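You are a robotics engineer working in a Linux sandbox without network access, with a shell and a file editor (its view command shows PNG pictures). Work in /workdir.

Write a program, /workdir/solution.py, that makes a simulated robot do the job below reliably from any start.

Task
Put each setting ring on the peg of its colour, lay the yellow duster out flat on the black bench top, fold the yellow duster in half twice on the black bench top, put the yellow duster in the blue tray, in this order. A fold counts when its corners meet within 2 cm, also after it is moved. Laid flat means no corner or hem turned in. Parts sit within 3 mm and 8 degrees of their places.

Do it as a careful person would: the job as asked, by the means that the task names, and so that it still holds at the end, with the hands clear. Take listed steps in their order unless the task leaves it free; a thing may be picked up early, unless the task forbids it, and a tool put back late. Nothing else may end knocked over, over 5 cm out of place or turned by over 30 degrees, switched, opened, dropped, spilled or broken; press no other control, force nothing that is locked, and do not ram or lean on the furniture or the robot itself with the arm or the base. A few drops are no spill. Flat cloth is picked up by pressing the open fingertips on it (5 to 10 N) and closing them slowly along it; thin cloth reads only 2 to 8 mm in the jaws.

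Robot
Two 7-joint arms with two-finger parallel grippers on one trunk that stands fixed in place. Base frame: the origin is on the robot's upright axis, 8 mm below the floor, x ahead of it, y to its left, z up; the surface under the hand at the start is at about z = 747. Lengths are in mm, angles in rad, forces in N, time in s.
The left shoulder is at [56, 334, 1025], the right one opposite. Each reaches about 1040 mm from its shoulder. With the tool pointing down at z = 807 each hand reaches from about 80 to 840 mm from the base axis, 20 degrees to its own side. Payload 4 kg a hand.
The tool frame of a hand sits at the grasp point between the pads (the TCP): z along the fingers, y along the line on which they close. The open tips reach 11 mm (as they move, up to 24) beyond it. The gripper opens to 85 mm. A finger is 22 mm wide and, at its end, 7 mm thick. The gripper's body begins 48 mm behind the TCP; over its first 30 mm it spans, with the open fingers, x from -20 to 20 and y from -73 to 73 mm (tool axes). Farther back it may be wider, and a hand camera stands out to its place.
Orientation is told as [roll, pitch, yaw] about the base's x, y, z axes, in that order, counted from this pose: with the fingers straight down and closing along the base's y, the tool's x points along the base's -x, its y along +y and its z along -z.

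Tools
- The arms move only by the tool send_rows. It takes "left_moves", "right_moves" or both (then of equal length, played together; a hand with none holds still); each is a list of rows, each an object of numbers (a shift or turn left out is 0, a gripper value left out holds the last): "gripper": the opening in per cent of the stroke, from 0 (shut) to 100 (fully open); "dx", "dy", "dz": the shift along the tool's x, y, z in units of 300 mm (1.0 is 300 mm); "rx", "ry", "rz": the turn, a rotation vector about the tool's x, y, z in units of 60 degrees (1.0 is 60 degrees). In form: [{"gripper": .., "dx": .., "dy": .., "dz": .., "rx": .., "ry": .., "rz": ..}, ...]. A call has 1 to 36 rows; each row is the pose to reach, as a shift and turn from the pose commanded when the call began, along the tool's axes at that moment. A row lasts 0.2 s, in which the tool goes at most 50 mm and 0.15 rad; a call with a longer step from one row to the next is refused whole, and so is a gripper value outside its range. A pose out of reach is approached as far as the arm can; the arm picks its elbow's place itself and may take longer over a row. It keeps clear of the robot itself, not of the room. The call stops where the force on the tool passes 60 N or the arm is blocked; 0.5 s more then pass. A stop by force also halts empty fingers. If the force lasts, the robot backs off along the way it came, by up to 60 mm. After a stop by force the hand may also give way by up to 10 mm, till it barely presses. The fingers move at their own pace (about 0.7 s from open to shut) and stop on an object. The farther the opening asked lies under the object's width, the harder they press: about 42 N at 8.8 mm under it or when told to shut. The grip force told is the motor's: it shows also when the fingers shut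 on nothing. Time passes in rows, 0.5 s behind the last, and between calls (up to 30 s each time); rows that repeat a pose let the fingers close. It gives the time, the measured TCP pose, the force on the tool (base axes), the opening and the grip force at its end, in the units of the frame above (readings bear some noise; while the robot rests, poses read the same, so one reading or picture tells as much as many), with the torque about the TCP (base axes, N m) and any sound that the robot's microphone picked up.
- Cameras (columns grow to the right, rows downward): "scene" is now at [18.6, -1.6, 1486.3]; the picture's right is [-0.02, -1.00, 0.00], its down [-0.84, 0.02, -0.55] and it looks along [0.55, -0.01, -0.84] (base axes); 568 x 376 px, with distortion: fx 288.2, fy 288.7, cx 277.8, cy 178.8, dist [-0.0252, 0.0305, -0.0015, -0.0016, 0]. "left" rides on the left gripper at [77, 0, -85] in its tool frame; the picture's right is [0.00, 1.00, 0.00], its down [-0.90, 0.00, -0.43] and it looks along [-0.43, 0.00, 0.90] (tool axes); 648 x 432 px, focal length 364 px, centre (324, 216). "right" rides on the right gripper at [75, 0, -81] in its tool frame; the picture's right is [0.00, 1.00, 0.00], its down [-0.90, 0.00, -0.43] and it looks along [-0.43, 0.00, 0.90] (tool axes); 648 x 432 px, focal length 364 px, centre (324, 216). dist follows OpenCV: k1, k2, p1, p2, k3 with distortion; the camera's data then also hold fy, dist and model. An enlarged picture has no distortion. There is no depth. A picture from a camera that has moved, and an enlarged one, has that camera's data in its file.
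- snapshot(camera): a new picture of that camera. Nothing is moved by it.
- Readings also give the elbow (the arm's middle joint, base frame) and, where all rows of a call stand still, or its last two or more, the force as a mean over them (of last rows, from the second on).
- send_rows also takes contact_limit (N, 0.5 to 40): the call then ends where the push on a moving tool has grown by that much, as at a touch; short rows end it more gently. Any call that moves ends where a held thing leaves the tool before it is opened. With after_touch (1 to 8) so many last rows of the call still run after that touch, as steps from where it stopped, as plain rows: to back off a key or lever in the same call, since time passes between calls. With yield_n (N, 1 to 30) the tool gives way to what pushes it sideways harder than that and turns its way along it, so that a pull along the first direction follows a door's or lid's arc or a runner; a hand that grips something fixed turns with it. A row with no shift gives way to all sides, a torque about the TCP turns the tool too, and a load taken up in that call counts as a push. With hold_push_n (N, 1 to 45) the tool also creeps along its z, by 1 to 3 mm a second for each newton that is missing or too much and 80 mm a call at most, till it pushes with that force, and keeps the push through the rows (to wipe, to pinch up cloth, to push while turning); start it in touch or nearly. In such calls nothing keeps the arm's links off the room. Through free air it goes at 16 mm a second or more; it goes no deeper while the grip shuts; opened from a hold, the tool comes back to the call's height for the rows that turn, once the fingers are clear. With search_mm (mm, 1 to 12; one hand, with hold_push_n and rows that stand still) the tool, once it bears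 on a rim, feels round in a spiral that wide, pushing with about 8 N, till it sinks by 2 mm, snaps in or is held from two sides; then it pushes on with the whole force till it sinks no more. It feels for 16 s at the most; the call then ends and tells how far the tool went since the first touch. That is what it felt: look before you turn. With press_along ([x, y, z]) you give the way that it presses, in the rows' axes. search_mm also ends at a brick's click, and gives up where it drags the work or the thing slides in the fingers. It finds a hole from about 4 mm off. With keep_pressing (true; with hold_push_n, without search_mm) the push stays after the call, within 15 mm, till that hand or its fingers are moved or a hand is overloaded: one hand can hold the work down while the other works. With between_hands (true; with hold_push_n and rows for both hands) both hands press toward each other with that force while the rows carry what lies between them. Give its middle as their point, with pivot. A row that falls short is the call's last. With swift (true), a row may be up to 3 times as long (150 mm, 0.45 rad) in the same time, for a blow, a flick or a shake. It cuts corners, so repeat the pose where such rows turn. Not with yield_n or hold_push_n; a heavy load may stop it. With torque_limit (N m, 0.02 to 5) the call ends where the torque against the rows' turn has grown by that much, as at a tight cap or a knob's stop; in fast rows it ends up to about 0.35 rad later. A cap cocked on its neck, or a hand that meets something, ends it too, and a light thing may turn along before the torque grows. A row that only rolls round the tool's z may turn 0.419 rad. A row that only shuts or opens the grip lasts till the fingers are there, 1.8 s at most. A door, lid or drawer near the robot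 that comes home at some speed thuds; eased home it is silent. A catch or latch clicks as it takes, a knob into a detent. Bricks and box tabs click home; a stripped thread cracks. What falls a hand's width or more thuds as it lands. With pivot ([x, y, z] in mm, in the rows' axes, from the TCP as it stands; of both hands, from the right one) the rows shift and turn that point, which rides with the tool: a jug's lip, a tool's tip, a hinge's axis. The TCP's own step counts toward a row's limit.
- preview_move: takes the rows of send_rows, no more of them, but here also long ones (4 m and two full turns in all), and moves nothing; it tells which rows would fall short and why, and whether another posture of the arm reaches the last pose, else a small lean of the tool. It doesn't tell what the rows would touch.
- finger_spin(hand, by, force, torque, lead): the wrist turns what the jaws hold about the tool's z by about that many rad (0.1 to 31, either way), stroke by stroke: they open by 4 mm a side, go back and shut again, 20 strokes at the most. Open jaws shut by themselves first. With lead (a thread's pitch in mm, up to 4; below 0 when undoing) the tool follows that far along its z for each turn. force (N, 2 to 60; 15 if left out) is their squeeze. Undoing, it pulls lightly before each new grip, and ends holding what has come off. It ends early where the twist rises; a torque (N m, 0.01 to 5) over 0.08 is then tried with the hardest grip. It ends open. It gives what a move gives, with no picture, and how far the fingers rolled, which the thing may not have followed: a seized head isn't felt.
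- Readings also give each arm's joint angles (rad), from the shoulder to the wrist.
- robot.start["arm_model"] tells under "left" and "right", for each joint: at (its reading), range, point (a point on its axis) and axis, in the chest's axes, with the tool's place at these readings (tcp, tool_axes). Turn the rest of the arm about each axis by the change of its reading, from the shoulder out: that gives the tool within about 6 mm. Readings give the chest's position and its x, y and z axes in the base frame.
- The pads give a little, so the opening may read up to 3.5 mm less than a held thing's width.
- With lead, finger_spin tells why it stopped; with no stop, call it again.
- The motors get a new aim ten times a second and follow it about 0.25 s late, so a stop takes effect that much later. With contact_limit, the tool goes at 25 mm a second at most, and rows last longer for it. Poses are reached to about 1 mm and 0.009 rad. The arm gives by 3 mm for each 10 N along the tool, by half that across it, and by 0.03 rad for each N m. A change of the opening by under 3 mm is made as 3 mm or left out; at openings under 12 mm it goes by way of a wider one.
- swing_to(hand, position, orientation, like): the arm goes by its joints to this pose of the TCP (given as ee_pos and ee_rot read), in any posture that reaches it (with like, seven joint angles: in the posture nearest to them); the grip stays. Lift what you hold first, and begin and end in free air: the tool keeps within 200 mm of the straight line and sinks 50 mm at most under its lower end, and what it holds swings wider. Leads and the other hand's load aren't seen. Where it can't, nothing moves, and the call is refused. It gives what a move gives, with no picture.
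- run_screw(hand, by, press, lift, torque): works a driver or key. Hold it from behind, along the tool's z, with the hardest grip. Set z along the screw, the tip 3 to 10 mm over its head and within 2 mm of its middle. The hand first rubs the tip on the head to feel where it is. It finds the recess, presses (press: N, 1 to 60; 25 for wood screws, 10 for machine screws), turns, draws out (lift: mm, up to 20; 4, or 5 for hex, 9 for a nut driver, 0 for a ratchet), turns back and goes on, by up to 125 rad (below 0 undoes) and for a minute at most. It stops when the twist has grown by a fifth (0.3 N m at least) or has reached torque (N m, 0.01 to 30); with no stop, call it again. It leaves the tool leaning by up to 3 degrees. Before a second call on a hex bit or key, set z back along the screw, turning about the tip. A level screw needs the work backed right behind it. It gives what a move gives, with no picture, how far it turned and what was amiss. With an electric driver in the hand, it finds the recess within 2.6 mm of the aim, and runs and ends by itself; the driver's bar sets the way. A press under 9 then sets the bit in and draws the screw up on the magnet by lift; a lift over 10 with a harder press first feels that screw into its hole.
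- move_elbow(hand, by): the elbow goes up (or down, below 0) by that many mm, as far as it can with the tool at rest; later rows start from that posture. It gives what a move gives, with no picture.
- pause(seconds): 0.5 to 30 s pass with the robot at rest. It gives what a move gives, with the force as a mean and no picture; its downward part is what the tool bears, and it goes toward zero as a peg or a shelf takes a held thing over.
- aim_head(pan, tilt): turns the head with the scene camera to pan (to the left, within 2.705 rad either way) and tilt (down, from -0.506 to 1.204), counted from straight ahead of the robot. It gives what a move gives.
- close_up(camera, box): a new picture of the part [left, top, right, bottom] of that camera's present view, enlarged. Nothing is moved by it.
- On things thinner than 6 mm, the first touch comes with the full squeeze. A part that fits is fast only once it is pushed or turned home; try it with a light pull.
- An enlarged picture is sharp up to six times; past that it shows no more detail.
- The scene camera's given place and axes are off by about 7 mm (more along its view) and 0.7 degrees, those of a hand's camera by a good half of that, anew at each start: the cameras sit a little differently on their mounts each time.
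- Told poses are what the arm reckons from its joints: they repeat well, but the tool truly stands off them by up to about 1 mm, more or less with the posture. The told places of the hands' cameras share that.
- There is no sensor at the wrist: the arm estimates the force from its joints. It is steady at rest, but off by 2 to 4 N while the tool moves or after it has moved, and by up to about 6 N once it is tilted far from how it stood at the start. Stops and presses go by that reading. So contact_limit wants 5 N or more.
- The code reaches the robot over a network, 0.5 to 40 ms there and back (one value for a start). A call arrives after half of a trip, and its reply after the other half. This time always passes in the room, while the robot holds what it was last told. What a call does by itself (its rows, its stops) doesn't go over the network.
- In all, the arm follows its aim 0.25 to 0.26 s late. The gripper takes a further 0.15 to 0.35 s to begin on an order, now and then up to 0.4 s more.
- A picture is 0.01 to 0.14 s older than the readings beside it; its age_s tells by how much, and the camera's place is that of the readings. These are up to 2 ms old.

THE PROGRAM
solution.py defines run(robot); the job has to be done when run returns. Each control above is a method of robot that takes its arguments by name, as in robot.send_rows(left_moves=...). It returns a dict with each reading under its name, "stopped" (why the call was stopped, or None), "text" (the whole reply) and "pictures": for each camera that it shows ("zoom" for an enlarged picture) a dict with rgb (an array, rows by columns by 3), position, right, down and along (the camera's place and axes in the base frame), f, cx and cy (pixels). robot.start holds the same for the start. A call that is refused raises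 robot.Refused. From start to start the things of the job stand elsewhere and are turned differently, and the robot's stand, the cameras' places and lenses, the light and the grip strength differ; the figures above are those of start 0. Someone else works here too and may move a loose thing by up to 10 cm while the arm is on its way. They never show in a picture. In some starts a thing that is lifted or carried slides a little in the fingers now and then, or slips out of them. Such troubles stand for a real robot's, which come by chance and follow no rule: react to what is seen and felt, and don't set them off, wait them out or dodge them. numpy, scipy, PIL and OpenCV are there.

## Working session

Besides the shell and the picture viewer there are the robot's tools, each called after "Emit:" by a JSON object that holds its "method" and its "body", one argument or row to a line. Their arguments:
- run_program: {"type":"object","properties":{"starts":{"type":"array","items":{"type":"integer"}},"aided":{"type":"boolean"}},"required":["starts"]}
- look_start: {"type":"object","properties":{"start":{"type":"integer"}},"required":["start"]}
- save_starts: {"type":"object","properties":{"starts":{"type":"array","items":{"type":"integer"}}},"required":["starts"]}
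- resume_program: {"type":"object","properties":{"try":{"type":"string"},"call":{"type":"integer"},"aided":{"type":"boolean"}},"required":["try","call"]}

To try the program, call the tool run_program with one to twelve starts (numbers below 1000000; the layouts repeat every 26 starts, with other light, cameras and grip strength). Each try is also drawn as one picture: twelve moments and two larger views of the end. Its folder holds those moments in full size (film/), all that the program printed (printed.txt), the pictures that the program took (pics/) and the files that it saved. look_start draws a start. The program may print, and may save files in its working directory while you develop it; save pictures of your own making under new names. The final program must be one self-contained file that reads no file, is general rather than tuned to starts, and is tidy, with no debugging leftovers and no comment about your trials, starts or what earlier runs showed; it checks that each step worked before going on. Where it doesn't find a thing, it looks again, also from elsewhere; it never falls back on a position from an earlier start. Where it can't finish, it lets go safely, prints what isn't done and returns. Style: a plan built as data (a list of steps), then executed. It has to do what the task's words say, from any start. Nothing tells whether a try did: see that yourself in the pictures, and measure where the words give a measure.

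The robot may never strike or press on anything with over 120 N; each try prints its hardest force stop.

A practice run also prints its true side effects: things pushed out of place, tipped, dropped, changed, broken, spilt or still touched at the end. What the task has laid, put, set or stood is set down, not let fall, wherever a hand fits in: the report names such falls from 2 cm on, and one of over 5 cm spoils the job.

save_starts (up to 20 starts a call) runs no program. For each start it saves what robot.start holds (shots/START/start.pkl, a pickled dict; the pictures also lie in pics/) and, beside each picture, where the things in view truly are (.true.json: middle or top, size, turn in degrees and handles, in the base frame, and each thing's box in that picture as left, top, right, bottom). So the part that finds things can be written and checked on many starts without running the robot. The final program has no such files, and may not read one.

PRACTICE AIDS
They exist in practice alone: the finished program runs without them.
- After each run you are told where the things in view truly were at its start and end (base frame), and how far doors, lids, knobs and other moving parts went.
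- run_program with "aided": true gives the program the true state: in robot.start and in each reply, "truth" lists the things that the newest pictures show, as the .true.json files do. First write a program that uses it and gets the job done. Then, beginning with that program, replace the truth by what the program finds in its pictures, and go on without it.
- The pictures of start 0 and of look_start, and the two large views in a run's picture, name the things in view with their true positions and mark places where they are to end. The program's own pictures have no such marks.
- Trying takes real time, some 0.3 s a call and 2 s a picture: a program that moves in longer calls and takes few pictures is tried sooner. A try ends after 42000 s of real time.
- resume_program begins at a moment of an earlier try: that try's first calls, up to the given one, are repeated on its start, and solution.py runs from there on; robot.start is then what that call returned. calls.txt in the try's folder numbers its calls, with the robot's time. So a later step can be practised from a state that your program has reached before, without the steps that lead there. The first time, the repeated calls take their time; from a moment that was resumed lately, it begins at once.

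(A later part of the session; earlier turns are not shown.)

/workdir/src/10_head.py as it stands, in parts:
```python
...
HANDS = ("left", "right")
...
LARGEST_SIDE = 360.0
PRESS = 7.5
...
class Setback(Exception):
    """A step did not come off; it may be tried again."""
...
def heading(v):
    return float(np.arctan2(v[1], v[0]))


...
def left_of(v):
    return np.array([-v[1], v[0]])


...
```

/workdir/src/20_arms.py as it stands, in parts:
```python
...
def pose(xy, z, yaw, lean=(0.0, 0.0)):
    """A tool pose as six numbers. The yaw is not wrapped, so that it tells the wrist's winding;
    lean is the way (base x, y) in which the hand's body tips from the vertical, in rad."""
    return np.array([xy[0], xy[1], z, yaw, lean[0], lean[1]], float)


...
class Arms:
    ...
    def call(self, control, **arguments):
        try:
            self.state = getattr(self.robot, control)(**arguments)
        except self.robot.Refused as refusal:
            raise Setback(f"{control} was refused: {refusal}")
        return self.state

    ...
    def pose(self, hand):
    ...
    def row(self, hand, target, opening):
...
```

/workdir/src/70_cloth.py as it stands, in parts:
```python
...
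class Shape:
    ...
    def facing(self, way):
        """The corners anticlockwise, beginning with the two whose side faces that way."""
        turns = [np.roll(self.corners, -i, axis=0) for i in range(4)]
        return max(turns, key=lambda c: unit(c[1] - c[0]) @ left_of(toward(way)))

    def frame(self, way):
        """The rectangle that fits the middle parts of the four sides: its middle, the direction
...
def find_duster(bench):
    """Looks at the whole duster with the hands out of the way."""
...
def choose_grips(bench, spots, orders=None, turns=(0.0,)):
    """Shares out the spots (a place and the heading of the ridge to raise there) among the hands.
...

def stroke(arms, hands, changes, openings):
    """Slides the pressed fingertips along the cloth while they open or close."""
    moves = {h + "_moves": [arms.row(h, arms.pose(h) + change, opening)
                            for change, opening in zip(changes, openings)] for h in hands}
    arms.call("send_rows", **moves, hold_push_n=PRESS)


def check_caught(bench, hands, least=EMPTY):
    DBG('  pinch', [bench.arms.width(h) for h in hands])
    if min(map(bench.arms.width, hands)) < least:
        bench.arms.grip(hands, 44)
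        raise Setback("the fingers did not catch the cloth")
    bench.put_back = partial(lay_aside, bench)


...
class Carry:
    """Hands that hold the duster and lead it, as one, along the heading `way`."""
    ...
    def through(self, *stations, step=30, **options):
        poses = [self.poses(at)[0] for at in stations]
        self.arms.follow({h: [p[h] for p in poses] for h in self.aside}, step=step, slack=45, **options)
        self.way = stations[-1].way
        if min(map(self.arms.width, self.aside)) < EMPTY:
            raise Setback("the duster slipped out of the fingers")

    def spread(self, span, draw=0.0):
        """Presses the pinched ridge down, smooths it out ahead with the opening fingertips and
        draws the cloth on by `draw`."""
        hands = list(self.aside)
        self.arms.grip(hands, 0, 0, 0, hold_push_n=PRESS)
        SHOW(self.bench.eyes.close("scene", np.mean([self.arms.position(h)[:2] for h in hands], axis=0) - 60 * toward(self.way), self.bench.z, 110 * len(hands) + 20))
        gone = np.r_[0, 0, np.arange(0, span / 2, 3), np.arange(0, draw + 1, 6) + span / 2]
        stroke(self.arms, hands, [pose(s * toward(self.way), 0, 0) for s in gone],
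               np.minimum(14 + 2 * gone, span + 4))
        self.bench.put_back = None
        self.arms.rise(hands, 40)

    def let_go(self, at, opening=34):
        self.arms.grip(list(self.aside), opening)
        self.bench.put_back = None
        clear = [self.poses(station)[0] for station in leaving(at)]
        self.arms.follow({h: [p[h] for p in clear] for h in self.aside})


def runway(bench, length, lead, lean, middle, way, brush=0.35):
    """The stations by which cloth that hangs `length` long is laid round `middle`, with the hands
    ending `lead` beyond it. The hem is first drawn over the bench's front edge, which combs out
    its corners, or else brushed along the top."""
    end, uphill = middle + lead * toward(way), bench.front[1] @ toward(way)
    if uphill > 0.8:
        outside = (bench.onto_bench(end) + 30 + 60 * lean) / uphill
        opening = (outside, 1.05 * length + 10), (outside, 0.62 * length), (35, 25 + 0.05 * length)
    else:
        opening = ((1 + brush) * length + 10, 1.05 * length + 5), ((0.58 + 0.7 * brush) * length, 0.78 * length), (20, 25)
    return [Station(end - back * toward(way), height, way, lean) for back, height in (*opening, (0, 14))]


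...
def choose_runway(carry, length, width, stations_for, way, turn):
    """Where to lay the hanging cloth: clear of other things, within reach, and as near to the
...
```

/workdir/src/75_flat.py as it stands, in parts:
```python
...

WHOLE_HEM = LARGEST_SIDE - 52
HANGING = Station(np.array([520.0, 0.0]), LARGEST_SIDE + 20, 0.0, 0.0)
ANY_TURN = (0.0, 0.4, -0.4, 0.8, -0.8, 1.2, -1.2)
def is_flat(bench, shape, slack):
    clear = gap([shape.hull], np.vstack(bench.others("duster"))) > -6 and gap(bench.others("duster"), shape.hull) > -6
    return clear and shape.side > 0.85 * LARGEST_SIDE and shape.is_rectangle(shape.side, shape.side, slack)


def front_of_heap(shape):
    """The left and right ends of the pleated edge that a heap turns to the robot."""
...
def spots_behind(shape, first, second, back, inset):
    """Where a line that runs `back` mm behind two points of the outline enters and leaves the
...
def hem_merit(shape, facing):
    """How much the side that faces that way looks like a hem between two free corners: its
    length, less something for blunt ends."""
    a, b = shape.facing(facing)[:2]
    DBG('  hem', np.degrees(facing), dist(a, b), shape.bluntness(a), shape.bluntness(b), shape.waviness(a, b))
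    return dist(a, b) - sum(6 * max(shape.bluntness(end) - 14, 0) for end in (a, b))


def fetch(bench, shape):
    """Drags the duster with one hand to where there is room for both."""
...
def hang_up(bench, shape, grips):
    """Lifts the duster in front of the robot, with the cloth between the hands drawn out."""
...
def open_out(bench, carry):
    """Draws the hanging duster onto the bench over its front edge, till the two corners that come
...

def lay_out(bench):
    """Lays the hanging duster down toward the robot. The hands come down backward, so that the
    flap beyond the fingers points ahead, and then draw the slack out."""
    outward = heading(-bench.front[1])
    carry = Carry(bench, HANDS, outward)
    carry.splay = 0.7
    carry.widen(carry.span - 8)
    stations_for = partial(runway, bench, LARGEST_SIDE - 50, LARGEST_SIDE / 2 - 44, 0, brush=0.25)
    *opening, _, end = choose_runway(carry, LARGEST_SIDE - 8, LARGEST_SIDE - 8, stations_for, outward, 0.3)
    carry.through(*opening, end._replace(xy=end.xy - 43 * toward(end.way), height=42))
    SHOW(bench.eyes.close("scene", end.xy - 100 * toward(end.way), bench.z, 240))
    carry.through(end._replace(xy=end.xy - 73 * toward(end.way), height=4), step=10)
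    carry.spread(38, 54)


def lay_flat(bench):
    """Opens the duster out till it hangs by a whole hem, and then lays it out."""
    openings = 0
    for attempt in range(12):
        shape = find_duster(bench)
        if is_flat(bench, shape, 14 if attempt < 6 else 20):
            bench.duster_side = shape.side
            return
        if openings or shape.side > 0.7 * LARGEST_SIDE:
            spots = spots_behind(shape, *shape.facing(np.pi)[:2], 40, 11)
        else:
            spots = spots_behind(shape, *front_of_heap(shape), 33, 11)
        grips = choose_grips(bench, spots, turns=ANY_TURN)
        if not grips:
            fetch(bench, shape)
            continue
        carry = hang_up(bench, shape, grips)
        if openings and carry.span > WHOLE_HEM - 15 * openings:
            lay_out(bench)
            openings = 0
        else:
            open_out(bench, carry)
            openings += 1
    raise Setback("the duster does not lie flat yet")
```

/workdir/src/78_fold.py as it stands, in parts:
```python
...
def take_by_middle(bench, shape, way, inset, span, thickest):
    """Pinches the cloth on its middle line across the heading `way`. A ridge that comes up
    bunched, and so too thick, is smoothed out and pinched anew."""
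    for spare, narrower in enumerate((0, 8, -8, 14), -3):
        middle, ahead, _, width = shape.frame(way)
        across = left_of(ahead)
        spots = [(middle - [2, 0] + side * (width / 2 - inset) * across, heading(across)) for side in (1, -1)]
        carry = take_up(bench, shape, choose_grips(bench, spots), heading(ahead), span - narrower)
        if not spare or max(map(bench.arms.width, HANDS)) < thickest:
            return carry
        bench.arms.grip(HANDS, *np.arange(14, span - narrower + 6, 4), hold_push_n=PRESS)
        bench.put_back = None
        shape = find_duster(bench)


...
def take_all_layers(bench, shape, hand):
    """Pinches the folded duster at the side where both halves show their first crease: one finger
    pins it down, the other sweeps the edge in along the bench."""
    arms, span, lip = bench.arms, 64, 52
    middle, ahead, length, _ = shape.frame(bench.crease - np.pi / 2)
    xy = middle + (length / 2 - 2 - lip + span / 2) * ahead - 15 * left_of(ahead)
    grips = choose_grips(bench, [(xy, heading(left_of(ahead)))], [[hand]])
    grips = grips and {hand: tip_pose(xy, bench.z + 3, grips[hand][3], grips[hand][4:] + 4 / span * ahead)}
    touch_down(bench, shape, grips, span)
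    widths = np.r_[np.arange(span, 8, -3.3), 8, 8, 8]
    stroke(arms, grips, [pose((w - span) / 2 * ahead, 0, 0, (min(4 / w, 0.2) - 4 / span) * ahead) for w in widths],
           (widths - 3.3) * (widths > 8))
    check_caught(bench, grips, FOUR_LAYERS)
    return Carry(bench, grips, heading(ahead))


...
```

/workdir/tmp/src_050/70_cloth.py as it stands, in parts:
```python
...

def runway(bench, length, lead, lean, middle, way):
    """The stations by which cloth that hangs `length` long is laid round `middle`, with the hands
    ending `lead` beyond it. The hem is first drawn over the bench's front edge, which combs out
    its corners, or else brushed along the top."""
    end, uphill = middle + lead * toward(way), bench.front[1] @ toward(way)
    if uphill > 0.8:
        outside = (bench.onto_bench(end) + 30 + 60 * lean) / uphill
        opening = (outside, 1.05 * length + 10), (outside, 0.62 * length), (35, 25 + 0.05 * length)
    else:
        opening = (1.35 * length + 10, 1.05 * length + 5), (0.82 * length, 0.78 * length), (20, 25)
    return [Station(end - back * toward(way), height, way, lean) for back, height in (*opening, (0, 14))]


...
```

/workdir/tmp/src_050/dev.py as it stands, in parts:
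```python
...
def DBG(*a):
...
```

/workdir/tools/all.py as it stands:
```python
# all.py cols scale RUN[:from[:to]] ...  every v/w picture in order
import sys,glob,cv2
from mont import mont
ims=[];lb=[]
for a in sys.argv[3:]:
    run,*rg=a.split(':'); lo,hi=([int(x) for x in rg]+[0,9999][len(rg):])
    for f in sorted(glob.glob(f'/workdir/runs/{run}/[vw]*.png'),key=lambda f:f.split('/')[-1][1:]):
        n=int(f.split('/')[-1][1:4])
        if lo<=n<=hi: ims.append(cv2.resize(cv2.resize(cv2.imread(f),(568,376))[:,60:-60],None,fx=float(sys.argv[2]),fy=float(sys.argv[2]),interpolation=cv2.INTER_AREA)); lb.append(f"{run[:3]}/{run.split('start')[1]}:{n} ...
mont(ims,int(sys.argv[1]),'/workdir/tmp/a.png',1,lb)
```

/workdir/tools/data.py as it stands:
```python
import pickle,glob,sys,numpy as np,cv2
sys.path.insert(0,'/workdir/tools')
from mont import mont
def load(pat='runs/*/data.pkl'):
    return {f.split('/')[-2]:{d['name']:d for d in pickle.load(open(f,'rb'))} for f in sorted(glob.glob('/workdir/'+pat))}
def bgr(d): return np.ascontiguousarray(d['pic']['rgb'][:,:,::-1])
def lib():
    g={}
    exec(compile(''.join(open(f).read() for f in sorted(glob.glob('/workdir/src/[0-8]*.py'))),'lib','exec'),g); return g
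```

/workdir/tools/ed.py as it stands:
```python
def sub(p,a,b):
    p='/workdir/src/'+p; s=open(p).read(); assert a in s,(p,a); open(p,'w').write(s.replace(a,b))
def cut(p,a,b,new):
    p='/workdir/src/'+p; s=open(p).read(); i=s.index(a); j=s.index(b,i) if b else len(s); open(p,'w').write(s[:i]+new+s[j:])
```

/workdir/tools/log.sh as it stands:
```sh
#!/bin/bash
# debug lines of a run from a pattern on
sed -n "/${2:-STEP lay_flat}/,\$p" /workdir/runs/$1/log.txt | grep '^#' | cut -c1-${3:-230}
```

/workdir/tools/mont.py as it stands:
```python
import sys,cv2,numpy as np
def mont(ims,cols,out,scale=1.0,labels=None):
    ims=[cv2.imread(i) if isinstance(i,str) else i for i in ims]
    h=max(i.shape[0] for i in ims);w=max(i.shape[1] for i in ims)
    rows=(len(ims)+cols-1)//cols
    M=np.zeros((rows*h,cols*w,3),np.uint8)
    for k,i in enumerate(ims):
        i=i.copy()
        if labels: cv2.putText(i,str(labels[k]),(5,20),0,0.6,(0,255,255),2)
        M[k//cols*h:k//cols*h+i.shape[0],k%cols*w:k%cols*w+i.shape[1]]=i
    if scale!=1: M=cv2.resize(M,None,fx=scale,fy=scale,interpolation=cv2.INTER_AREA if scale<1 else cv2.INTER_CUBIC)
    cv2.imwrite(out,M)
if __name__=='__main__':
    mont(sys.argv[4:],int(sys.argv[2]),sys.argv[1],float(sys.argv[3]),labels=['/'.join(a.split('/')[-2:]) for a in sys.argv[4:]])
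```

Emit:
{"method": "resume_program", "body": {
  "try": "041_start26",
  "call": 118,
  "aided": true
}}

```text
start 26: the program ran to its end; ended at 390 s after 92 calls; force stops 0; side effects: none; picture: runs/064_start26/film.png
truly, at the start (base frame, mm): wooden peg stand middle [696.0, 267.0, 753.0], turned 75.0 degrees; white-banded setting ring middle [662.0, 455.0, 741.0], turned 118.0 degrees; blue-banded setting ring middle [471.0, 411.0, 741.0], turned -167.0 degrees; green-banded setting ring middle [348.0, 120.0, 741.0], turned -132.0 degrees; red-banded setting ring middle [406.0, 462.0, 741.0], turned -8.0 degrees; yellow duster middle [745.0, -38.0, 756.0], its own corners [[665.0, 9.0, 735.0], [665.0, -128.0, 735.0], [812.0, -10.0, 760.0], [707.0, 97.0, 735.0]], 23% lying open; black bench top top [636.0, -14.0, 734.0], turned -86.0 degrees; tray top [559.0, -272.0, 738.0], turned -99.0 degrees; brass thumb nut middle [545.0, 706.0, 742.0], turned -86.0 degrees; brass thumb nut middle [610.0, 711.0, 742.0], turned -86.0 degrees; orange rubber stop middle [480.0, 702.0, 742.0], turned -86.0 degrees; black clamp bar middle [571.0, 773.0, 739.0], turned -87.0 degrees; blue tray middle [559.0, -272.0, 746.0], turned -99.0 degrees
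truly, at the end (base frame, mm): wooden peg stand middle [695.0, 266.0, 753.0], turned 75.0 degrees; white-banded setting ring middle [673.0, 185.0, 759.0], turned 145.0 degrees; blue-banded setting ring middle [686.0, 232.0, 759.0], turned -141.0 degrees; green-banded setting ring middle [701.0, 285.0, 759.0], turned -60.0 degrees; red-banded setting ring middle [716.0, 344.0, 759.0], turned 1.0 degrees; yellow duster middle [391.0, 105.0, 736.0], its own corners [[535.0, 310.0, 735.0], [590.0, -41.0, 735.0], [243.0, -94.0, 735.0], [202.0, 243.0, 735.0]], 94% lying open; black bench top top [636.0, -14.0, 734.0], turned -86.0 degrees; tray top [559.0, -272.0, 738.0], turned -99.0 degrees; blue tray middle [559.0, -272.0, 746.0], turned -99.0 degrees; orange rubber stop middle [480.0, 702.0, 742.0], turned -86.0 degrees; brass thumb nut middle [347.0, 744.0, 742.0], turned -86.0 degrees
-- 14 11 -0.3 16 0 1 [2.3, 2.3]
True [353, 346, 349, 345, 496, 489] [735.0, 735.0, 735.0, 735.0]
-- 14 11 -0.3 16 0 0 [2.3, 2.0]
True [353, 348, 352, 346, 498, 492] [735.0, 735.0, 735.0, 735.0]
-- 22 11 -0.3 20 3 1 [2.9, 2.3]
True [354, 349, 351, 340, 498, 488] [735.0, 735.0, 735.0, 735.0]
-- 14 25 0.0 16 0 1 [2.9, 2.3]
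False [353, 348, 350, 330, 499, 477] [735.0, 735.0, 735.0, 735.0]
-- 28 11 -0.3 22 3 1 [2.9, 2.9]
False [355, 351, 339, 339, 498, 480] [735.0, 735.0, 735.0, 735.0]
```

```bash
cd /workdir && export PYTHONPATH=$PYTHONPATH:tools && python3 tools/all.py 6 0.55 064_start26:7
```

```text
(no output)
```

View /workdir/tmp/a.png

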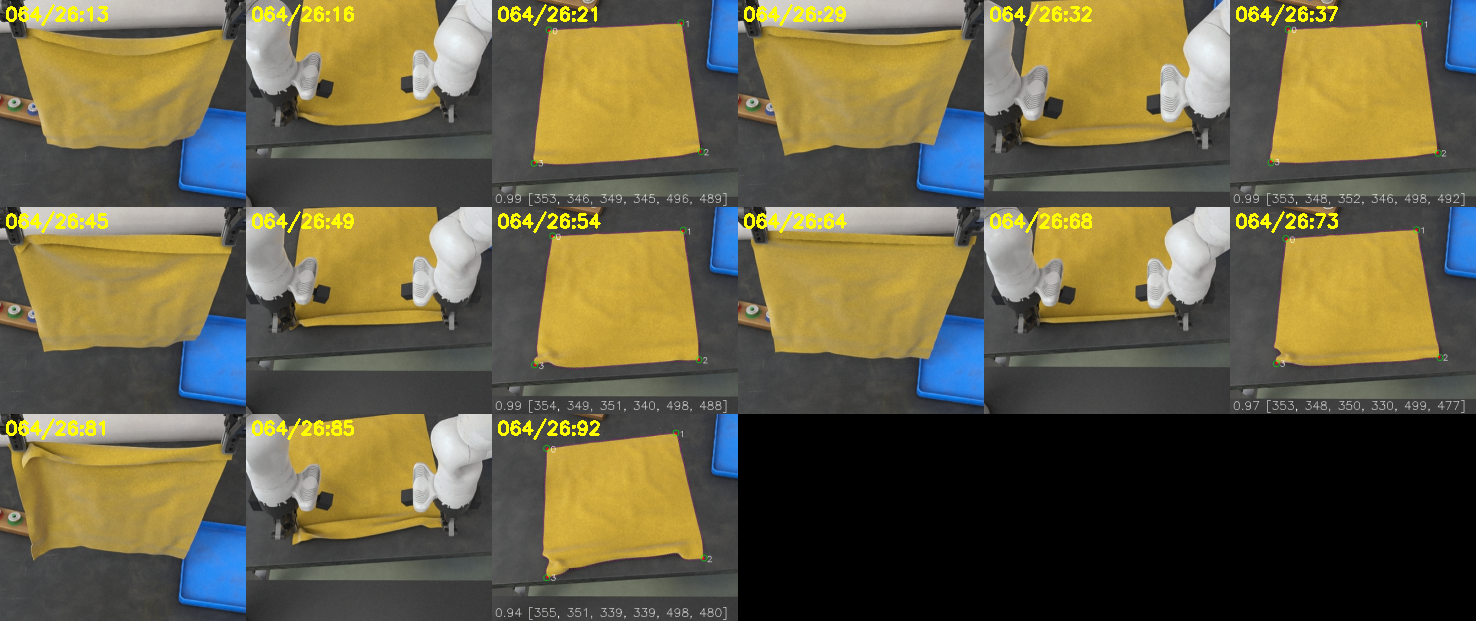

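```bash
cd /workdir && export PYTHONPATH=$PYTHONPATH:tools && cat > tmp/e1.py <<'EOF'
from ed import *
cut('70_cloth.py','    def spread(self','    def let_go','')
cut('70_cloth.py','def stroke(','def check_caught','')
sub('70_cloth.py','middle, way, brush=0.35):','middle, way):')
sub('70_cloth.py','((1 + brush) * length + 10, 1.05 * length + 5), ((0.58 + 0.7 * brush) * length, 0.78 * length), (20, 25)','(1.25 * length + 28, 1.05 * length + 5), (0.75 * length + 13, 0.78 * length), (0.1 * length, 0.12 * length + 3)')
cut('78_fold.py','    widths = np.r_[np.arange(span, 8','    check_caught','''    rows = [arms.row(hand, arms.pose(hand) + pose((w - span) / 2 * ahead, 0, 0, (min(4 / w, 0.2) - 4 / span) * ahead),
                     (w - 3.3) * (w > 8)) for w in (*np.arange(span, 8, -3.3), 8, 8, 8)]
    arms.call("send_rows", **{hand + "_moves": rows}, hold_push_n=PRESS)
''')
cut('75_flat.py','def lay_out',None,'''def lay_out(bench):
    """Lays the duster, which hangs by one hem, down toward the robot."""
    outward = heading(-bench.front[1])
    carry = Carry(bench, HANDS, outward)
    stations_for = partial(runway, bench, LARGEST_SIDE - 24, LARGEST_SIDE / 2 - 34, -0.3)
    stations = choose_runway(carry, LARGEST_SIDE - 8, LARGEST_SIDE - 8, stations_for, outward, 0.3)
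    down = stations[-1]._replace(height=4, lean=0)
    carry.through(*stations, down)
    carry.let_go(down, 44)


def lay_flat(bench):
    """Opens the duster out till two opposite hems have shown their whole length, and then lays
    it out."""
    openings, span = 0, 0.0
    for attempt in range(12):
        shape = find_duster(bench)
        if is_flat(bench, shape, 14 if attempt < 7 else 18):
            bench.duster_side = max(shape.frame(0)[2:])
            return
        ready = openings and min(span + 20, hem_merit(shape, np.pi)) > LARGEST_SIDE - 20 - 15 * min(openings, 6)
        heaped = not openings and shape.side < 0.7 * LARGEST_SIDE
        ends = front_of_heap(shape) if heaped else shape.facing(np.pi)[:2]
        spots = spots_behind(shape, *ends, 14 if ready else 33 if heaped else 40, 11)
        grips = choose_grips(bench, spots, turns=ANY_TURN)
        if not grips:
            fetch(bench, shape)
            continue
        carry = hang_up(bench, shape, grips)
        span = carry.span
        if ready and span > LARGEST_SIDE - 65:
            lay_out(bench)
            openings = 0
        else:
            open_out(bench, carry)
            openings += 1
    raise Setback("the duster does not lie flat yet")
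''')
sub('75_flat.py','WHOLE_HEM = LARGEST_SIDE - 52\n','')
sub('78_fold.py','''        middle, ahead, _, width = shape.frame(way)
        across = left_of(ahead)
''','''        middle, ahead, _, width = shape.frame(way)
        DBG('  frame', middle, ahead * 1000, _, width, bench.duster_side)
        across = left_of(ahead)
''')
sub('78_fold.py','middle - [2, 0]','middle - [4, 0]')
EOF
python3 tmp/e1.py && tools/full.sh; cat tmp/t6.py; cat tools/flat.py
```

```text
import re,glob,pickle,sys,numpy as np,cv2
from data import lib
g=lib(); globals().update({k:g[k] for k in ('unit','left_of','heading','toward','largest_quadrangle','hull_of','wrap','dist')})
np.set_printoptions(precision=1,suppress=True,linewidth=200)
def sidefit(o,a,b):
    u=unit(b-a); s=(o-a)@u/dist(a,b); d=(o-a)@left_of(u); m=(s>0.12)&(s<0.88)&(abs(d)<25)
    k,c=np.polyfit(s[m]*dist(a,b),d[m],1); return heading(u)+np.arctan(k)
for run in sorted(sum([glob.glob(f'runs/{p}_*') for p in sys.argv[1:]],[])):
    L=open(run+'/log.txt').read().split(' STEP '); S={s['n']:s for s in pickle.load(open(run+'/shapes.pkl','rb'))}
    for part in L:
        if not part.startswith('fold the duster in half'): continue
        T=re.findall(r'#(\d+) TRUE \S+ \[.*?\] (.*)',part); G=re.findall(r"\('(\w+)', \[(.*?)\]",part); w=re.findall(r'pinch (.*)',part); rw=re.findall(r'runway \[.*?\] (\S+)',part)
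        if len(T)<2 or not rw: continue
        C0,C1=np.array(eval(T[0][1]),float)[:,:2],np.array(eval(T[-1][1]),float)[:,:2]; P=[np.array(eval(x[1])) for x in G[:2]]
        across=unit(P[0]-P[1]); ahead=-left_of(across); far=(C0-C0.mean(0))@ahead>0; way=np.radians(float(rw[0]))
        axis=unit(C0[far].mean(0)-C0[~far].mean(0)); err=[(p-C0.mean(0))@axis for p in P]
        d=C1[far].mean(0)-C1[~far].mean(0); o=S[int(T[0][0])]['outline']; q=largest_quadrangle(hull_of(o))
        q=max([np.roll(q,-i,0) for i in range(4)],key=lambda c:unit(c[1]-c[0])@across)
        ang=[np.degrees(wrap(sidefit(o,q[i],q[(i+1)%4])-heading(across)-i*np.pi/2)) for i in range(4)]
        print(run[5:],'F2' if 'again' in part[:40] else 'F1',T[0][0],'aim err',np.array(err),'w',w[0],'far-near',np.array([d@toward(way),d@left_of(toward(way))]),'sides(far,l,near,r)',np.array(ang),'freemid',round(((q[1]+q[2])/2-C0.mean(0))@axis,1))
        sh=g['Shape'].__new__(g['Shape']); sh.outline=o; sh.corners=q; m,a,Ln,Wd=sh.frame(heading(ahead)); hs=dist(*P)/2
        print('NEW',run[5:],'F2' if 'again' in part[:40] else 'F1',T[0][0],np.array([(m+s*hs*left_of(a)-C0.mean(0))@axis for s in(1,-1)]),'shift',np.array([(m+s*hs*left_of(a)-p)@axis for s,p in zip((1,-1),P)]),w[0],round(d@left_of(toward(way))),round(Ln),round(Wd))
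# flat.py cols scale RUN[:from[:to]]...: only the free looks (hands at rest) of the lay-flat steps, labelled with what followed
import sys,re,cv2,numpy as np,os
from mont import mont
ims=[];lb=[]; s=float(sys.argv[2])
for a in sys.argv[3:]:
    p=a.split(':'); lo=int(p[1]) if len(p)>1 else 0; hi=int(p[2]) if len(p)>2 else 9999
    L=open(f'/workdir/runs/{p[0]}/log.txt').read().split('\n'); step='lay'
    for i,l in enumerate(L):
        if ' STEP ' in l: step=l.split('STEP ')[1]
        m=re.match(r'>> (\d+) close_up',l)
        if m and step.startswith('lay') and 'snapshot' in L[i-1] and lo<=int(m[1])<=hi:
            f=f'/workdir/runs/{p[0]}/v{int(m[1]):03d}.png'
            if os.path.exists(f): ims.append(cv2.resize(cv2.imread(f)[:,60:-60],None,fx=s,fy=s,interpolation=cv2.INTER_AREA)); lb.append(f"{p[0].split('start')[1]}:{m[1]}")
mont(ims,int(sys.argv[1]),'/workdir/tmp/a.png',1,lb)
```

Emit:
{"method": "run_program", "body": {
  "starts": [28,29,32,27,34,39,30,36],
  "aided": true
}}

```text
start 28: the program ran to its end; ended at 393 s after 219 calls; force stops 0; side effects: none; picture: runs/065_start28/film.png
truly, at the start (base frame, mm): wooden peg stand middle [708.0, 314.0, 753.0], turned 77.0 degrees; white-banded setting ring middle [381.0, 311.0, 741.0], turned 66.0 degrees; blue-banded setting ring middle [580.0, 163.0, 741.0], turned 99.0 degrees; green-banded setting ring middle [480.0, 262.0, 741.0], turned 164.0 degrees; red-banded setting ring middle [471.0, 157.0, 741.0], turned 156.0 degrees; yellow duster middle [744.0, 46.0, 757.0], its own corners [[683.0, 96.0, 738.0], [650.0, -27.0, 735.0], [785.0, 75.0, 807.0], [795.0, 161.0, 735.0]], 22% lying open; black bench top top [672.0, -27.0, 734.0], turned -86.0 degrees; tray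 top [607.0, -284.0, 738.0], turned -85.0 degrees; blue tray middle [607.0, -284.0, 746.0], turned -85.0 degrees
truly, at the end (base frame, mm): wooden peg stand middle [708.0, 312.0, 753.0], turned 77.0 degrees; white-banded setting ring middle [689.0, 230.0, 759.0], turned 111.0 degrees; blue-banded setting ring middle [700.0, 278.0, 759.0], turned 158.0 degrees; green-banded setting ring middle [712.0, 332.0, 759.0], turned -152.0 degrees; red-banded setting ring middle [726.0, 390.0, 759.0], turned -147.0 degrees; yellow duster middle [600.0, -281.0, 743.0], its own corners [[506.0, -209.0, 742.0], [503.0, -216.0, 742.0], [503.0, -214.0, 741.0], [509.0, -200.0, 740.0]], 26% lying open; black bench top top [672.0, -27.0, 734.0], turned -86.0 degrees; tray top [607.0, -284.0, 738.0], turned -85.0 degrees; blue tray middle [607.0, -284.0, 746.0], turned -85.0 degrees; brass thumb nut middle [374.0, 727.0, 742.0], turned -86.0 degrees; orange rubber stop middle [507.0, 687.0, 742.0], turned -86.0 degrees
# 192 Could not put the duster in the tray this time: the fingers did not catch the cloth
All steps are done.
[7, 2, 15, 9, 5, 17]

start 29: the program ran to its end; ended at 452 s after 249 calls; force stops 0; side effects: none; picture: runs/065_start29/film.png
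truly, at the start (base frame, mm): wooden peg stand middle [649.0, 282.0, 762.0], turned 119.0 degrees; white-banded setting ring middle [493.0, 508.0, 750.0], turned 89.0 degrees; blue-banded setting ring middle [476.0, 345.0, 750.0], turned 65.0 degrees; green-banded setting ring middle [618.0, 474.0, 750.0], turned 40.0 degrees; red-banded setting ring middle [414.0, 344.0, 750.0], turned 134.0 degrees; yellow duster middle [741.0, -23.0, 765.0], its own corners [[682.0, 19.0, 744.0], [662.0, -119.0, 744.0], [776.0, 4.0, 804.0], [758.0, 110.0, 744.0]], 20% lying open; black bench top top [639.0, 21.0, 743.0], turned -92.0 degrees; tray top [576.0, -284.0, 747.0], turned -91.0 degrees
truly, at the end (base frame, mm): wooden peg stand middle [647.0, 283.0, 762.0], turned 119.0 degrees; white-banded setting ring middle [689.0, 209.0, 768.0], turned 44.0 degrees; blue-banded setting ring middle [664.0, 253.0, 768.0], turned 40.0 degrees; green-banded setting ring middle [637.0, 301.0, 768.0], turned 5.0 degrees; red-banded setting ring middle [608.0, 353.0, 768.0], turned 116.0 degrees; yellow duster middle [578.0, -297.0, 753.0], its own corners [[508.0, -209.0, 752.0], [487.0, -236.0, 758.0], [483.0, -216.0, 752.0], [489.0, -218.0, 748.0]], 25% lying open; black bench top top [639.0, 21.0, 743.0], turned -92.0 degrees; tray top [576.0, -284.0, 747.0], turned -91.0 degrees; blue tray middle [576.0, -284.0, 756.0], turned -91.0 degrees
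# 222 Could not put the duster in the tray this time: the fingers did not catch the cloth
All steps are done.
[34, 21, 7, 21, 25, 20]

start 32: the program ran to its end; ended at 354 s after 205 calls; force stops 0; side effects: none; picture: runs/065_start32/film.png
truly, at the start (base frame, mm): wooden peg stand middle [615.0, 225.0, 759.0], turned -57.0 degrees; white-banded setting ring middle [784.0, 464.0, 747.0], turned 170.0 degrees; blue-banded setting ring middle [593.0, 458.0, 747.0], turned 163.0 degrees; green-banded setting ring middle [483.0, 218.0, 747.0], turned -155.0 degrees; red-banded setting ring middle [539.0, 424.0, 747.0], turned 0.0 degrees; yellow duster middle [652.0, -13.0, 764.0], its own corners [[585.0, 2.0, 741.0], [597.0, -118.0, 741.0], [722.0, -19.0, 741.0], [618.0, 112.0, 743.0]], 19% lying open; black bench top top [641.0, 14.0, 740.0], turned -92.0 degrees; tray top [628.0, -373.0, 744.0], turned -94.0 degrees
truly, at the end (base frame, mm): wooden peg stand middle [614.0, 225.0, 759.0], turned -57.0 degrees; white-banded setting ring middle [569.0, 296.0, 765.0], turned 138.0 degrees; blue-banded setting ring middle [595.0, 254.0, 765.0], turned 129.0 degrees; green-banded setting ring middle [625.0, 208.0, 765.0], turned -154.0 degrees; red-banded setting ring middle [658.0, 158.0, 765.0], turned -27.0 degrees; yellow duster middle [622.0, -369.0, 749.0], its own corners [[535.0, -291.0, 747.0], [532.0, -296.0, 747.0], [544.0, -279.0, 749.0], [548.0, -273.0, 745.0]], 26% lying open; black bench top top [641.0, 14.0, 740.0], turned -92.0 degrees; tray top [628.0, -373.0, 744.0], turned -94.0 degrees; blue tray middle [628.0, -373.0, 753.0], turned -94.0 degrees
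All steps are done.
[5, 20, 8, 22, 15, 28]

start 27: the program ran to its end; ended at 2600 s after 1073 calls; force stops 0; side effects: none; picture: runs/065_start27/film.png
truly, at the start (base frame, mm): wooden peg stand middle [647.0, 88.0, 758.0], turned -159.0 degrees; white-banded setting ring middle [449.0, 249.0, 746.0], turned -54.0 degrees; blue-banded setting ring middle [354.0, 320.0, 746.0], turned 133.0 degrees; green-banded setting ring middle [613.0, 334.0, 746.0], turned -107.0 degrees; red-banded setting ring middle [864.0, 133.0, 746.0], turned 12.0 degrees; yellow duster middle [693.0, -189.0, 761.0], its own corners [[619.0, -131.0, 739.0], [582.0, -246.0, 739.0], [770.0, -194.0, 741.0], [721.0, -86.0, 739.0]], 23% lying open; black bench top top [629.0, -133.0, 739.0], turned -92.0 degrees; tray top [598.0, -478.0, 743.0], turned -122.0 degrees; blue tray middle [598.0, -478.0, 751.0], turned -122.0 degrees
truly, at the end (base frame, mm): wooden peg stand middle [645.0, 88.0, 758.0], turned -159.0 degrees; white-banded setting ring middle [725.0, 118.0, 764.0], turned -59.0 degrees; blue-banded setting ring middle [678.0, 101.0, 764.0], turned 115.0 degrees; green-banded setting ring middle [627.0, 81.0, 764.0], turned -126.0 degrees; red-banded setting ring middle [570.0, 59.0, 764.0], turned 3.0 degrees; yellow duster middle [402.0, 266.0, 741.0], its own corners [[228.0, 434.0, 743.0], [226.0, 197.0, 739.0], [574.0, 164.0, 739.0], [566.0, 428.0, 753.0]], 82% lying open; black bench top top [629.0, -133.0, 739.0], turned -92.0 degrees; tray top [598.0, -478.0, 743.0], turned -122.0 degrees; brass thumb nut middle [420.0, 651.0, 747.0], turned -92.0 degrees; blue tray middle [598.0, -478.0, 751.0], turned -122.0 degrees; blue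 push knob middle [418.0, 721.0, 752.0], turned -92.0 degrees; brass thumb nut middle [613.0, 593.0, 747.0], turned -92.0 degrees
# 348 Could not lay the duster out flat this time: the duster does not lie flat yet
# 580 Could not lay the duster out flat this time: the duster does not lie flat yet
# 826 Could not lay the duster out flat this time: the duster does not lie flat yet
# 1072 Could not lay the duster out flat this time: the duster does not lie flat yet
Not done: lay the duster out flat; fold the duster in half; fold the duster in half again; put the duster in the tray; see that the rings are still on their pegs
[237, 349, 264, 338, 438, 411]

start 34: the program ran to its end; ended at 400 s after 233 calls; force stops 0; side effects: none; picture: runs/065_start34/film.png
truly, at the start (base frame, mm): wooden peg stand middle [624.0, 130.0, 755.0], turned -124.0 degrees; white-banded setting ring middle [511.0, 290.0, 743.0], turned -84.0 degrees; blue-banded setting ring middle [461.0, 189.0, 743.0], turned 108.0 degrees; green-banded setting ring middle [716.0, 340.0, 743.0], turned -166.0 degrees; red-banded setting ring middle [413.0, 70.0, 743.0], turned -103.0 degrees; yellow duster middle [774.0, -171.0, 755.0], its own corners [[715.0, -105.0, 738.0], [644.0, -203.0, 737.0], [850.0, -207.0, 737.0], [871.0, -85.0, 737.0]], 28% lying open; black bench top top [651.0, -173.0, 736.0], turned -96.0 degrees; tray top [638.0, -469.0, 740.0], turned -127.0 degrees; blue tray middle [638.0, -469.0, 749.0], turned -127.0 degrees
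truly, at the end (base frame, mm): wooden peg stand middle [623.0, 130.0, 755.0], turned -124.0 degrees; white-banded setting ring middle [671.0, 201.0, 761.0], turned -27.0 degrees; blue-banded setting ring middle [642.0, 159.0, 761.0], turned 177.0 degrees; green-banded setting ring middle [611.0, 113.0, 761.0], turned -154.0 degrees; red-banded setting ring middle [577.0, 64.0, 761.0], turned -54.0 degrees; yellow duster middle [632.0, -486.0, 745.0], its own corners [[513.0, -508.0, 741.0], [519.0, -516.0, 742.0], [516.0, -517.0, 748.0], [518.0, -515.0, 749.0]], 26% lying open; black bench top top [651.0, -173.0, 736.0], turned -96.0 degrees; tray top [638.0, -469.0, 740.0], turned -127.0 degrees; brass thumb nut middle [486.0, 622.0, 744.0], turned -96.0 degrees; blue tray middle [638.0, -469.0, 749.0], turned -127.0 degrees; orange rubber stop middle [611.0, 559.0, 745.0], turned -96.0 degrees; blue push knob middle [488.0, 692.0, 749.0], turned -96.0 degrees
# 47 Could not put the white ring on its peg this time: the white ring has shifted in the fingers
# 82 Could not put the blue ring on its peg this time: the blue ring has shifted in the fingers
All steps are done.
[10, 6, 3, 11, 11, 7]

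start 39: the program ran to its end; ended at 1174 s after 556 calls; force stops 0; side effects: none; picture: runs/065_start39/film.png
truly, at the start (base frame, mm): wooden peg stand middle [698.0, 140.0, 755.0], turned -162.0 degrees; white-banded setting ring middle [560.0, 312.0, 743.0], turned 52.0 degrees; blue-banded setting ring middle [517.0, 112.0, 743.0], turned 46.0 degrees; green-banded setting ring middle [679.0, 366.0, 743.0], turned 80.0 degrees; red-banded setting ring middle [490.0, 339.0, 743.0], turned -130.0 degrees; yellow duster middle [702.0, -101.0, 754.0], its own corners [[639.0, -11.0, 737.0], [596.0, -147.0, 737.0], [782.0, -119.0, 738.0], [683.0, 5.0, 737.0]], 24% lying open; black bench top top [643.0, -55.0, 736.0], turned -94.0 degrees; tray top [621.0, -309.0, 740.0], turned -96.0 degrees; blue tray middle [621.0, -309.0, 749.0], turned -96.0 degrees
truly, at the end (base frame, mm): wooden peg stand middle [777.0, 142.0, 755.0], turned -161.0 degrees; white-banded setting ring middle [857.0, 169.0, 761.0], turned 34.0 degrees; blue-banded setting ring middle [810.0, 153.0, 761.0], turned 57.0 degrees; green-banded setting ring middle [758.0, 135.0, 761.0], turned 61.0 degrees; red-banded setting ring middle [701.0, 116.0, 761.0], turned -149.0 degrees; yellow duster middle [607.0, -308.0, 746.0], its own corners [[518.0, -231.0, 756.0], [540.0, -224.0, 755.0], [522.0, -219.0, 741.0], [525.0, -242.0, 748.0]], 26% lying open; black bench top top [643.0, -55.0, 736.0], turned -94.0 degrees; tray top [621.0, -309.0, 740.0], turned -96.0 degrees; blue tray middle [621.0, -309.0, 749.0], turned -96.0 degrees
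# 45 Could not put the white ring on its peg this time: the white ring has shifted in the fingers
# 65 Could not put the white ring on its peg this time: the peg stand is no longer where it was seen
# 204 Could not lay the duster out flat this time: the fingers did not catch the cloth
# 322 Could not fold the duster in half this time: the first fold is not even
All steps are done.
[23, 23, 24, 15, 19, 24]

start 30: the program ran to its end; ended at 484 s after 264 calls; force stops 0; side effects: none; picture: runs/065_start30/film.png
truly, at the start (base frame, mm): wooden peg stand middle [756.0, 307.0, 755.0], turned -103.0 degrees; white-banded setting ring middle [636.0, 167.0, 743.0], turned 34.0 degrees; blue-banded setting ring middle [582.0, 121.0, 743.0], turned -87.0 degrees; green-banded setting ring middle [509.0, 41.0, 743.0], turned 97.0 degrees; red-banded setting ring middle [538.0, 317.0, 743.0], turned -87.0 degrees; yellow duster middle [734.0, -12.0, 758.0], its own corners [[618.0, 13.0, 737.0], [682.0, -128.0, 737.0], [766.0, 18.0, 793.0], [691.0, 137.0, 758.0]], 22% lying open; black bench top top [691.0, -23.0, 736.0], turned -84.0 degrees; tray top [611.0, -299.0, 740.0], turned -86.0 degrees; blue tray middle [611.0, -299.0, 749.0], turned -86.0 degrees
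truly, at the end (base frame, mm): wooden peg stand middle [756.0, 306.0, 755.0], turned -103.0 degrees; white-banded setting ring middle [776.0, 389.0, 761.0], turned 121.0 degrees; blue-banded setting ring middle [764.0, 340.0, 761.0], turned -25.0 degrees; green-banded setting ring middle [751.0, 287.0, 761.0], turned 166.0 degrees; red-banded setting ring middle [737.0, 228.0, 761.0], turned -53.0 degrees; yellow duster middle [604.0, -295.0, 747.0], its own corners [[508.0, -219.0, 750.0], [511.0, -222.0, 744.0], [516.0, -223.0, 743.0], [518.0, -221.0, 741.0]], 24% lying open; black bench top top [691.0, -23.0, 736.0], turned -84.0 degrees; tray top [611.0, -299.0, 740.0], turned -86.0 degrees; blue tray middle [611.0, -299.0, 749.0], turned -86.0 degrees; brass thumb nut middle [376.0, 724.0, 744.0], turned -84.0 degrees; orange rubber stop middle [510.0, 687.0, 745.0], turned -84.0 degrees
# 46 Could not put the white ring on its peg this time: the white ring has shifted in the fingers
All steps are done.
[7, 5, 3, 13, 11, 7]

start 36: the program ran to its end; ended at 417 s after 209 calls; force stops 0; side effects: none; picture: runs/065_start36/film.png
truly, at the start (base frame, mm): wooden peg stand middle [558.0, 244.0, 753.0], turned -180.0 degrees; white-banded setting ring middle [577.0, 385.0, 741.0], turned -27.0 degrees; blue-banded setting ring middle [492.0, 14.0, 741.0], turned 60.0 degrees; green-banded setting ring middle [714.0, 307.0, 741.0], turned -79.0 degrees; red-banded setting ring middle [550.0, 140.0, 741.0], turned 39.0 degrees; yellow duster middle [778.0, -69.0, 754.0], its own corners [[692.0, -46.0, 735.0], [706.0, -173.0, 735.0], [837.0, -49.0, 781.0], [783.0, 42.0, 741.0]], 23% lying open; black bench top top [635.0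, -117.0, 734.0], turned -94.0 degrees; tray top [637.0, -435.0, 738.0], turned -96.0 degrees; blue tray middle [637.0, -435.0, 747.0], turned -96.0 degrees; orange rubber stop middle [579.0, 614.0, 743.0], turned -94.0 degrees; brass thumb nut middle [644.0, 609.0, 742.0], turned -94.0 degrees; brass thumb nut middle [709.0, 604.0, 742.0], turned -94.0 degrees
truly, at the end (base frame, mm): wooden peg stand middle [558.0, 244.0, 753.0], turned 180.0 degrees; white-banded setting ring middle [643.0, 244.0, 759.0], turned -41.0 degrees; blue-banded setting ring middle [593.0, 244.0, 759.0], turned 87.0 degrees; green-banded setting ring middle [538.0, 244.0, 759.0], turned -86.0 degrees; red-banded setting ring middle [478.0, 244.0, 759.0], turned 49.0 degrees; yellow duster middle [430.0, 37.0, 738.0], its own corners [[511.0, -127.0, 742.0], [264.0, -79.0, 735.0], [278.0, 176.0, 755.0], [424.0, 48.0, 736.0]], 59% lying open; black bench top top [635.0, -117.0, 734.0], turned -94.0 degrees; tray top [637.0, -435.0, 738.0], turned -96.0 degrees; brass thumb nut middle [454.0, 673.0, 742.0], turned -94.0 degrees; blue tray middle [637.0, -435.0, 747.0], turned -96.0 degrees
# 130 Could not lay the duster out flat this time: stopped in row 14 (left hand): the held thing left the tool; the commanded pose is now the measured one
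# 190 Could not lay the duster out flat this time: the fingers did not catch the cloth
# 199 Could not lay the duster out flat this time: the fingers did not catch the cloth
# 208 Could not lay the duster out flat this time: the fingers did not catch the cloth
Not done: lay the duster out flat; fold the duster in half; fold the duster in half again; put the duster in the tray; see that the rings are still on their pegs
[251, 256, 195, 195, 382, 204]
```

```bash
cd /workdir && cp -r src tmp/src_065 && export PYTHONPATH=$PYTHONPATH:tools && python3 tools/folds.py 065_start28 065_start29 065_start32 065_start34 065_start39 065_start30; python3 tmp/t6.py 065 | grep -v NEW | cut -c1-95; for s in 28 29 32 34 39 30; do echo $s $(tools/log.sh 065_start$s "STEP fold" 100 | grep -E 'pinch|frame' | sed -E 's/#[0-9]+ +//; s/frame \[.*\] /F/' | tr '\n' ' '); done
```

```text
065_start28 | L#153  [355,352,354,346] z[0,1,4,0] | F1#166 w[2.4,2.9] [9,2] z[1,0,0,1] | F2#179 w[4.1,4.3] [11,3,2,7,8,4] z[3,3,1,0] | T#186 w[4.1] [11,3,2,7,8,4] z[3,3,1,0] | T#215 w[7.9] [8,2,15,9,6,17] z[2,2,1,0]
065_start29 | L#153  [353,353,352,345] z[0,1,5,5] | F1#166 w[2.3,2.1] [7,6] z[0,0,0,7] | F2#209 w[9.1,8.8] [41,22,5,25,29,21] z[4,9,4,0] | T#216 w[5.2] [41,22,5,25,29,21] z[4,9,4,0] | T#245 w[6.8] [34,20,6,21,26,18] z[4,10,4,0]
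065_start32 | L#153  [353,349,352,352] z[0,2,2,3] | F1#166 w[2.0,2.0] [6,4] z[1,0,0,5] | F2#180 w[3.6,3.6] [9,17,1,13,12,18] z[0,0,2,0] | T#201 w[9.6] [6,21,7,22,15,28] z[2,2,4,0]
065_start34 | L#177  [353,350,350,348] z[12,2,0,14] | F1#192 w[2.0,2.3] [1,11] z[11,0,4,5] | F2#206 w[4.0,4.0] [9,3,1,9,8,2] z[0,1,9,10] | T#229 w[11.2] [10,3,3,9,9,1] z[0,1,7,8]
065_start39 | L#198  [349,333,269,310] z[0,11,5,9] | L#309  [265,267,257,269] z[0,1,12,4] | F1#322 w[2.9,2.0] [22,60] z[0,0,17,21] | L#483  [348,346,346,345] z[14,0,6,0] | F1#496 w[2.3,2.3] [16,25] z[1,3,8,0] | F2#531 w[4.9,3.6] [26,18,22,11,15,26] z[20,14,0,9] | T#552 w[10.4] [23,19,23,13,13,23] z[15,14,0,7]
065_start30 | L#213  [348,350,354,351] z[7,2,3,0] | F1#226 w[1.9,1.9] [8,9] z[6,0,0,5] | F2#239 w[4.0,3.1] [9,6,1,13,12,7] z[9,3,2,0] | T#260 w[7.9] [4,5,3,10,9,7] z[9,3,2,0]
065_start28 F1 155 aim err [1.4 1.7] w [2.4, 2.9] far-near [ 5.5 -0.1] sides(far,l,near,r) [-0.
065_start28 F2 168 aim err [-1.3 -2.1] w [4.1, 4.3] far-near [-0.2 -2. ] sides(far,l,near,r) [ 
065_start29 F1 155 aim err [-0.7 -1.1] w [2.3, 2.1] far-near [5.  4.5] sides(far,l,near,r) [ 0.
065_start29 F2 168 aim err [-5.4 -4.9] w [3.6, 8.8] far-near [-11.7   5.6] sides(far,l,near,r) 
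065_start30 F1 215 aim err [2.1 0.8] w [1.9, 1.9] far-near [6.9 3.7] sides(far,l,near,r) [-0.7 
065_start30 F2 228 aim err [-2.3 -1.3] w [4.0, 3.1] far-near [ 6.4 -6.1] sides(far,l,near,r) [ 
065_start32 F1 155 aim err [1.1 0. ] w [2.0, 2.0] far-near [5. 1.] sides(far,l,near,r) [-0.4 -0
065_start32 F2 168 aim err [-3.9 -3.5] w [3.6, 3.6] far-near [13.3  6. ] sides(far,l,near,r) [-
065_start34 F1 179 aim err [-2.9 -4.2] w [2.0, 2.3] far-near [ 4.  -4.5] sides(far,l,near,r) [ 
065_start34 F2 194 aim err [-4.4 -4.6] w [4.0, 4.0] far-near [3.8 2.9] sides(far,l,near,r) [ 0.
065_start39 F1 311 aim err [20.9 17.6] w [2.9, 2.0] far-near [-1.5 28.5] sides(far,l,near,r) [-
065_start39 F1 485 aim err [1.  0.9] w [2.3, 2.3] far-near [ 14. -15.] sides(far,l,near,r) [ 0.
065_start39 F2 498 aim err [0.8 0.3] w [7.6, 3.6] far-near [-4.8 -3.8] sides(far,l,near,r) [-1.
28 F359.69 356.9 359.7 pinch [2.4, 2.9] F358.03 181.06 359.7 pinch [4.1, 4.3] pinch [4.1] pinch [7.9]
29 F357.24 354.49 357.28 pinch [2.3, 2.1] F358.16 179.66 357.28 pinch [3.6, 8.8] F355.56 179.76 357.28 pinch [3.9, 6.5] F353.62 179.4 357.28 pinch [3.9, 7.3] F353.94 179.31 357.28 pinch [9.1, 8.8] pinch [5.2] pinch [6.8]
32 F358.1 356.24 358.15 pinch [2.0, 2.0] F359.43 182.46 358.15 pinch [3.6, 3.6] pinch [9.6]
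34 F356.4 353.24 356.39 pinch [2.0, 2.3] F359.91 180.93 356.39 pinch [4.0, 4.0] pinch [11.2]
39 F314.99 311.0 314.98 pinch [2.9, 2.0] pinch [2.3, 3.6] pinch [2.9, 3.2] pinch [2.3, 2.3] pinch [2.9, 2.3] pinch [2.9, 2.3] pinch [2.3, 2.3] pinch [2.9, 2.9] pinch [2.9, 2.3] pinch [2.3, 2.9] F360.11 358.3 360.1 pinch [2.3, 2.3] F365.03 183.54 360.1 pinch [7.6, 3.6] F361.86 182.0 360.1 pinch [6.8, 3.6] F360.61 182.04 360.1 pinch [4.9, 3.6] pinch [10.4]
30 F359.32 356.97 359.36 pinch [1.9, 1.9] F360.4 183.4 359.36 pinch [4.0, 3.1] pinch [7.9]
```

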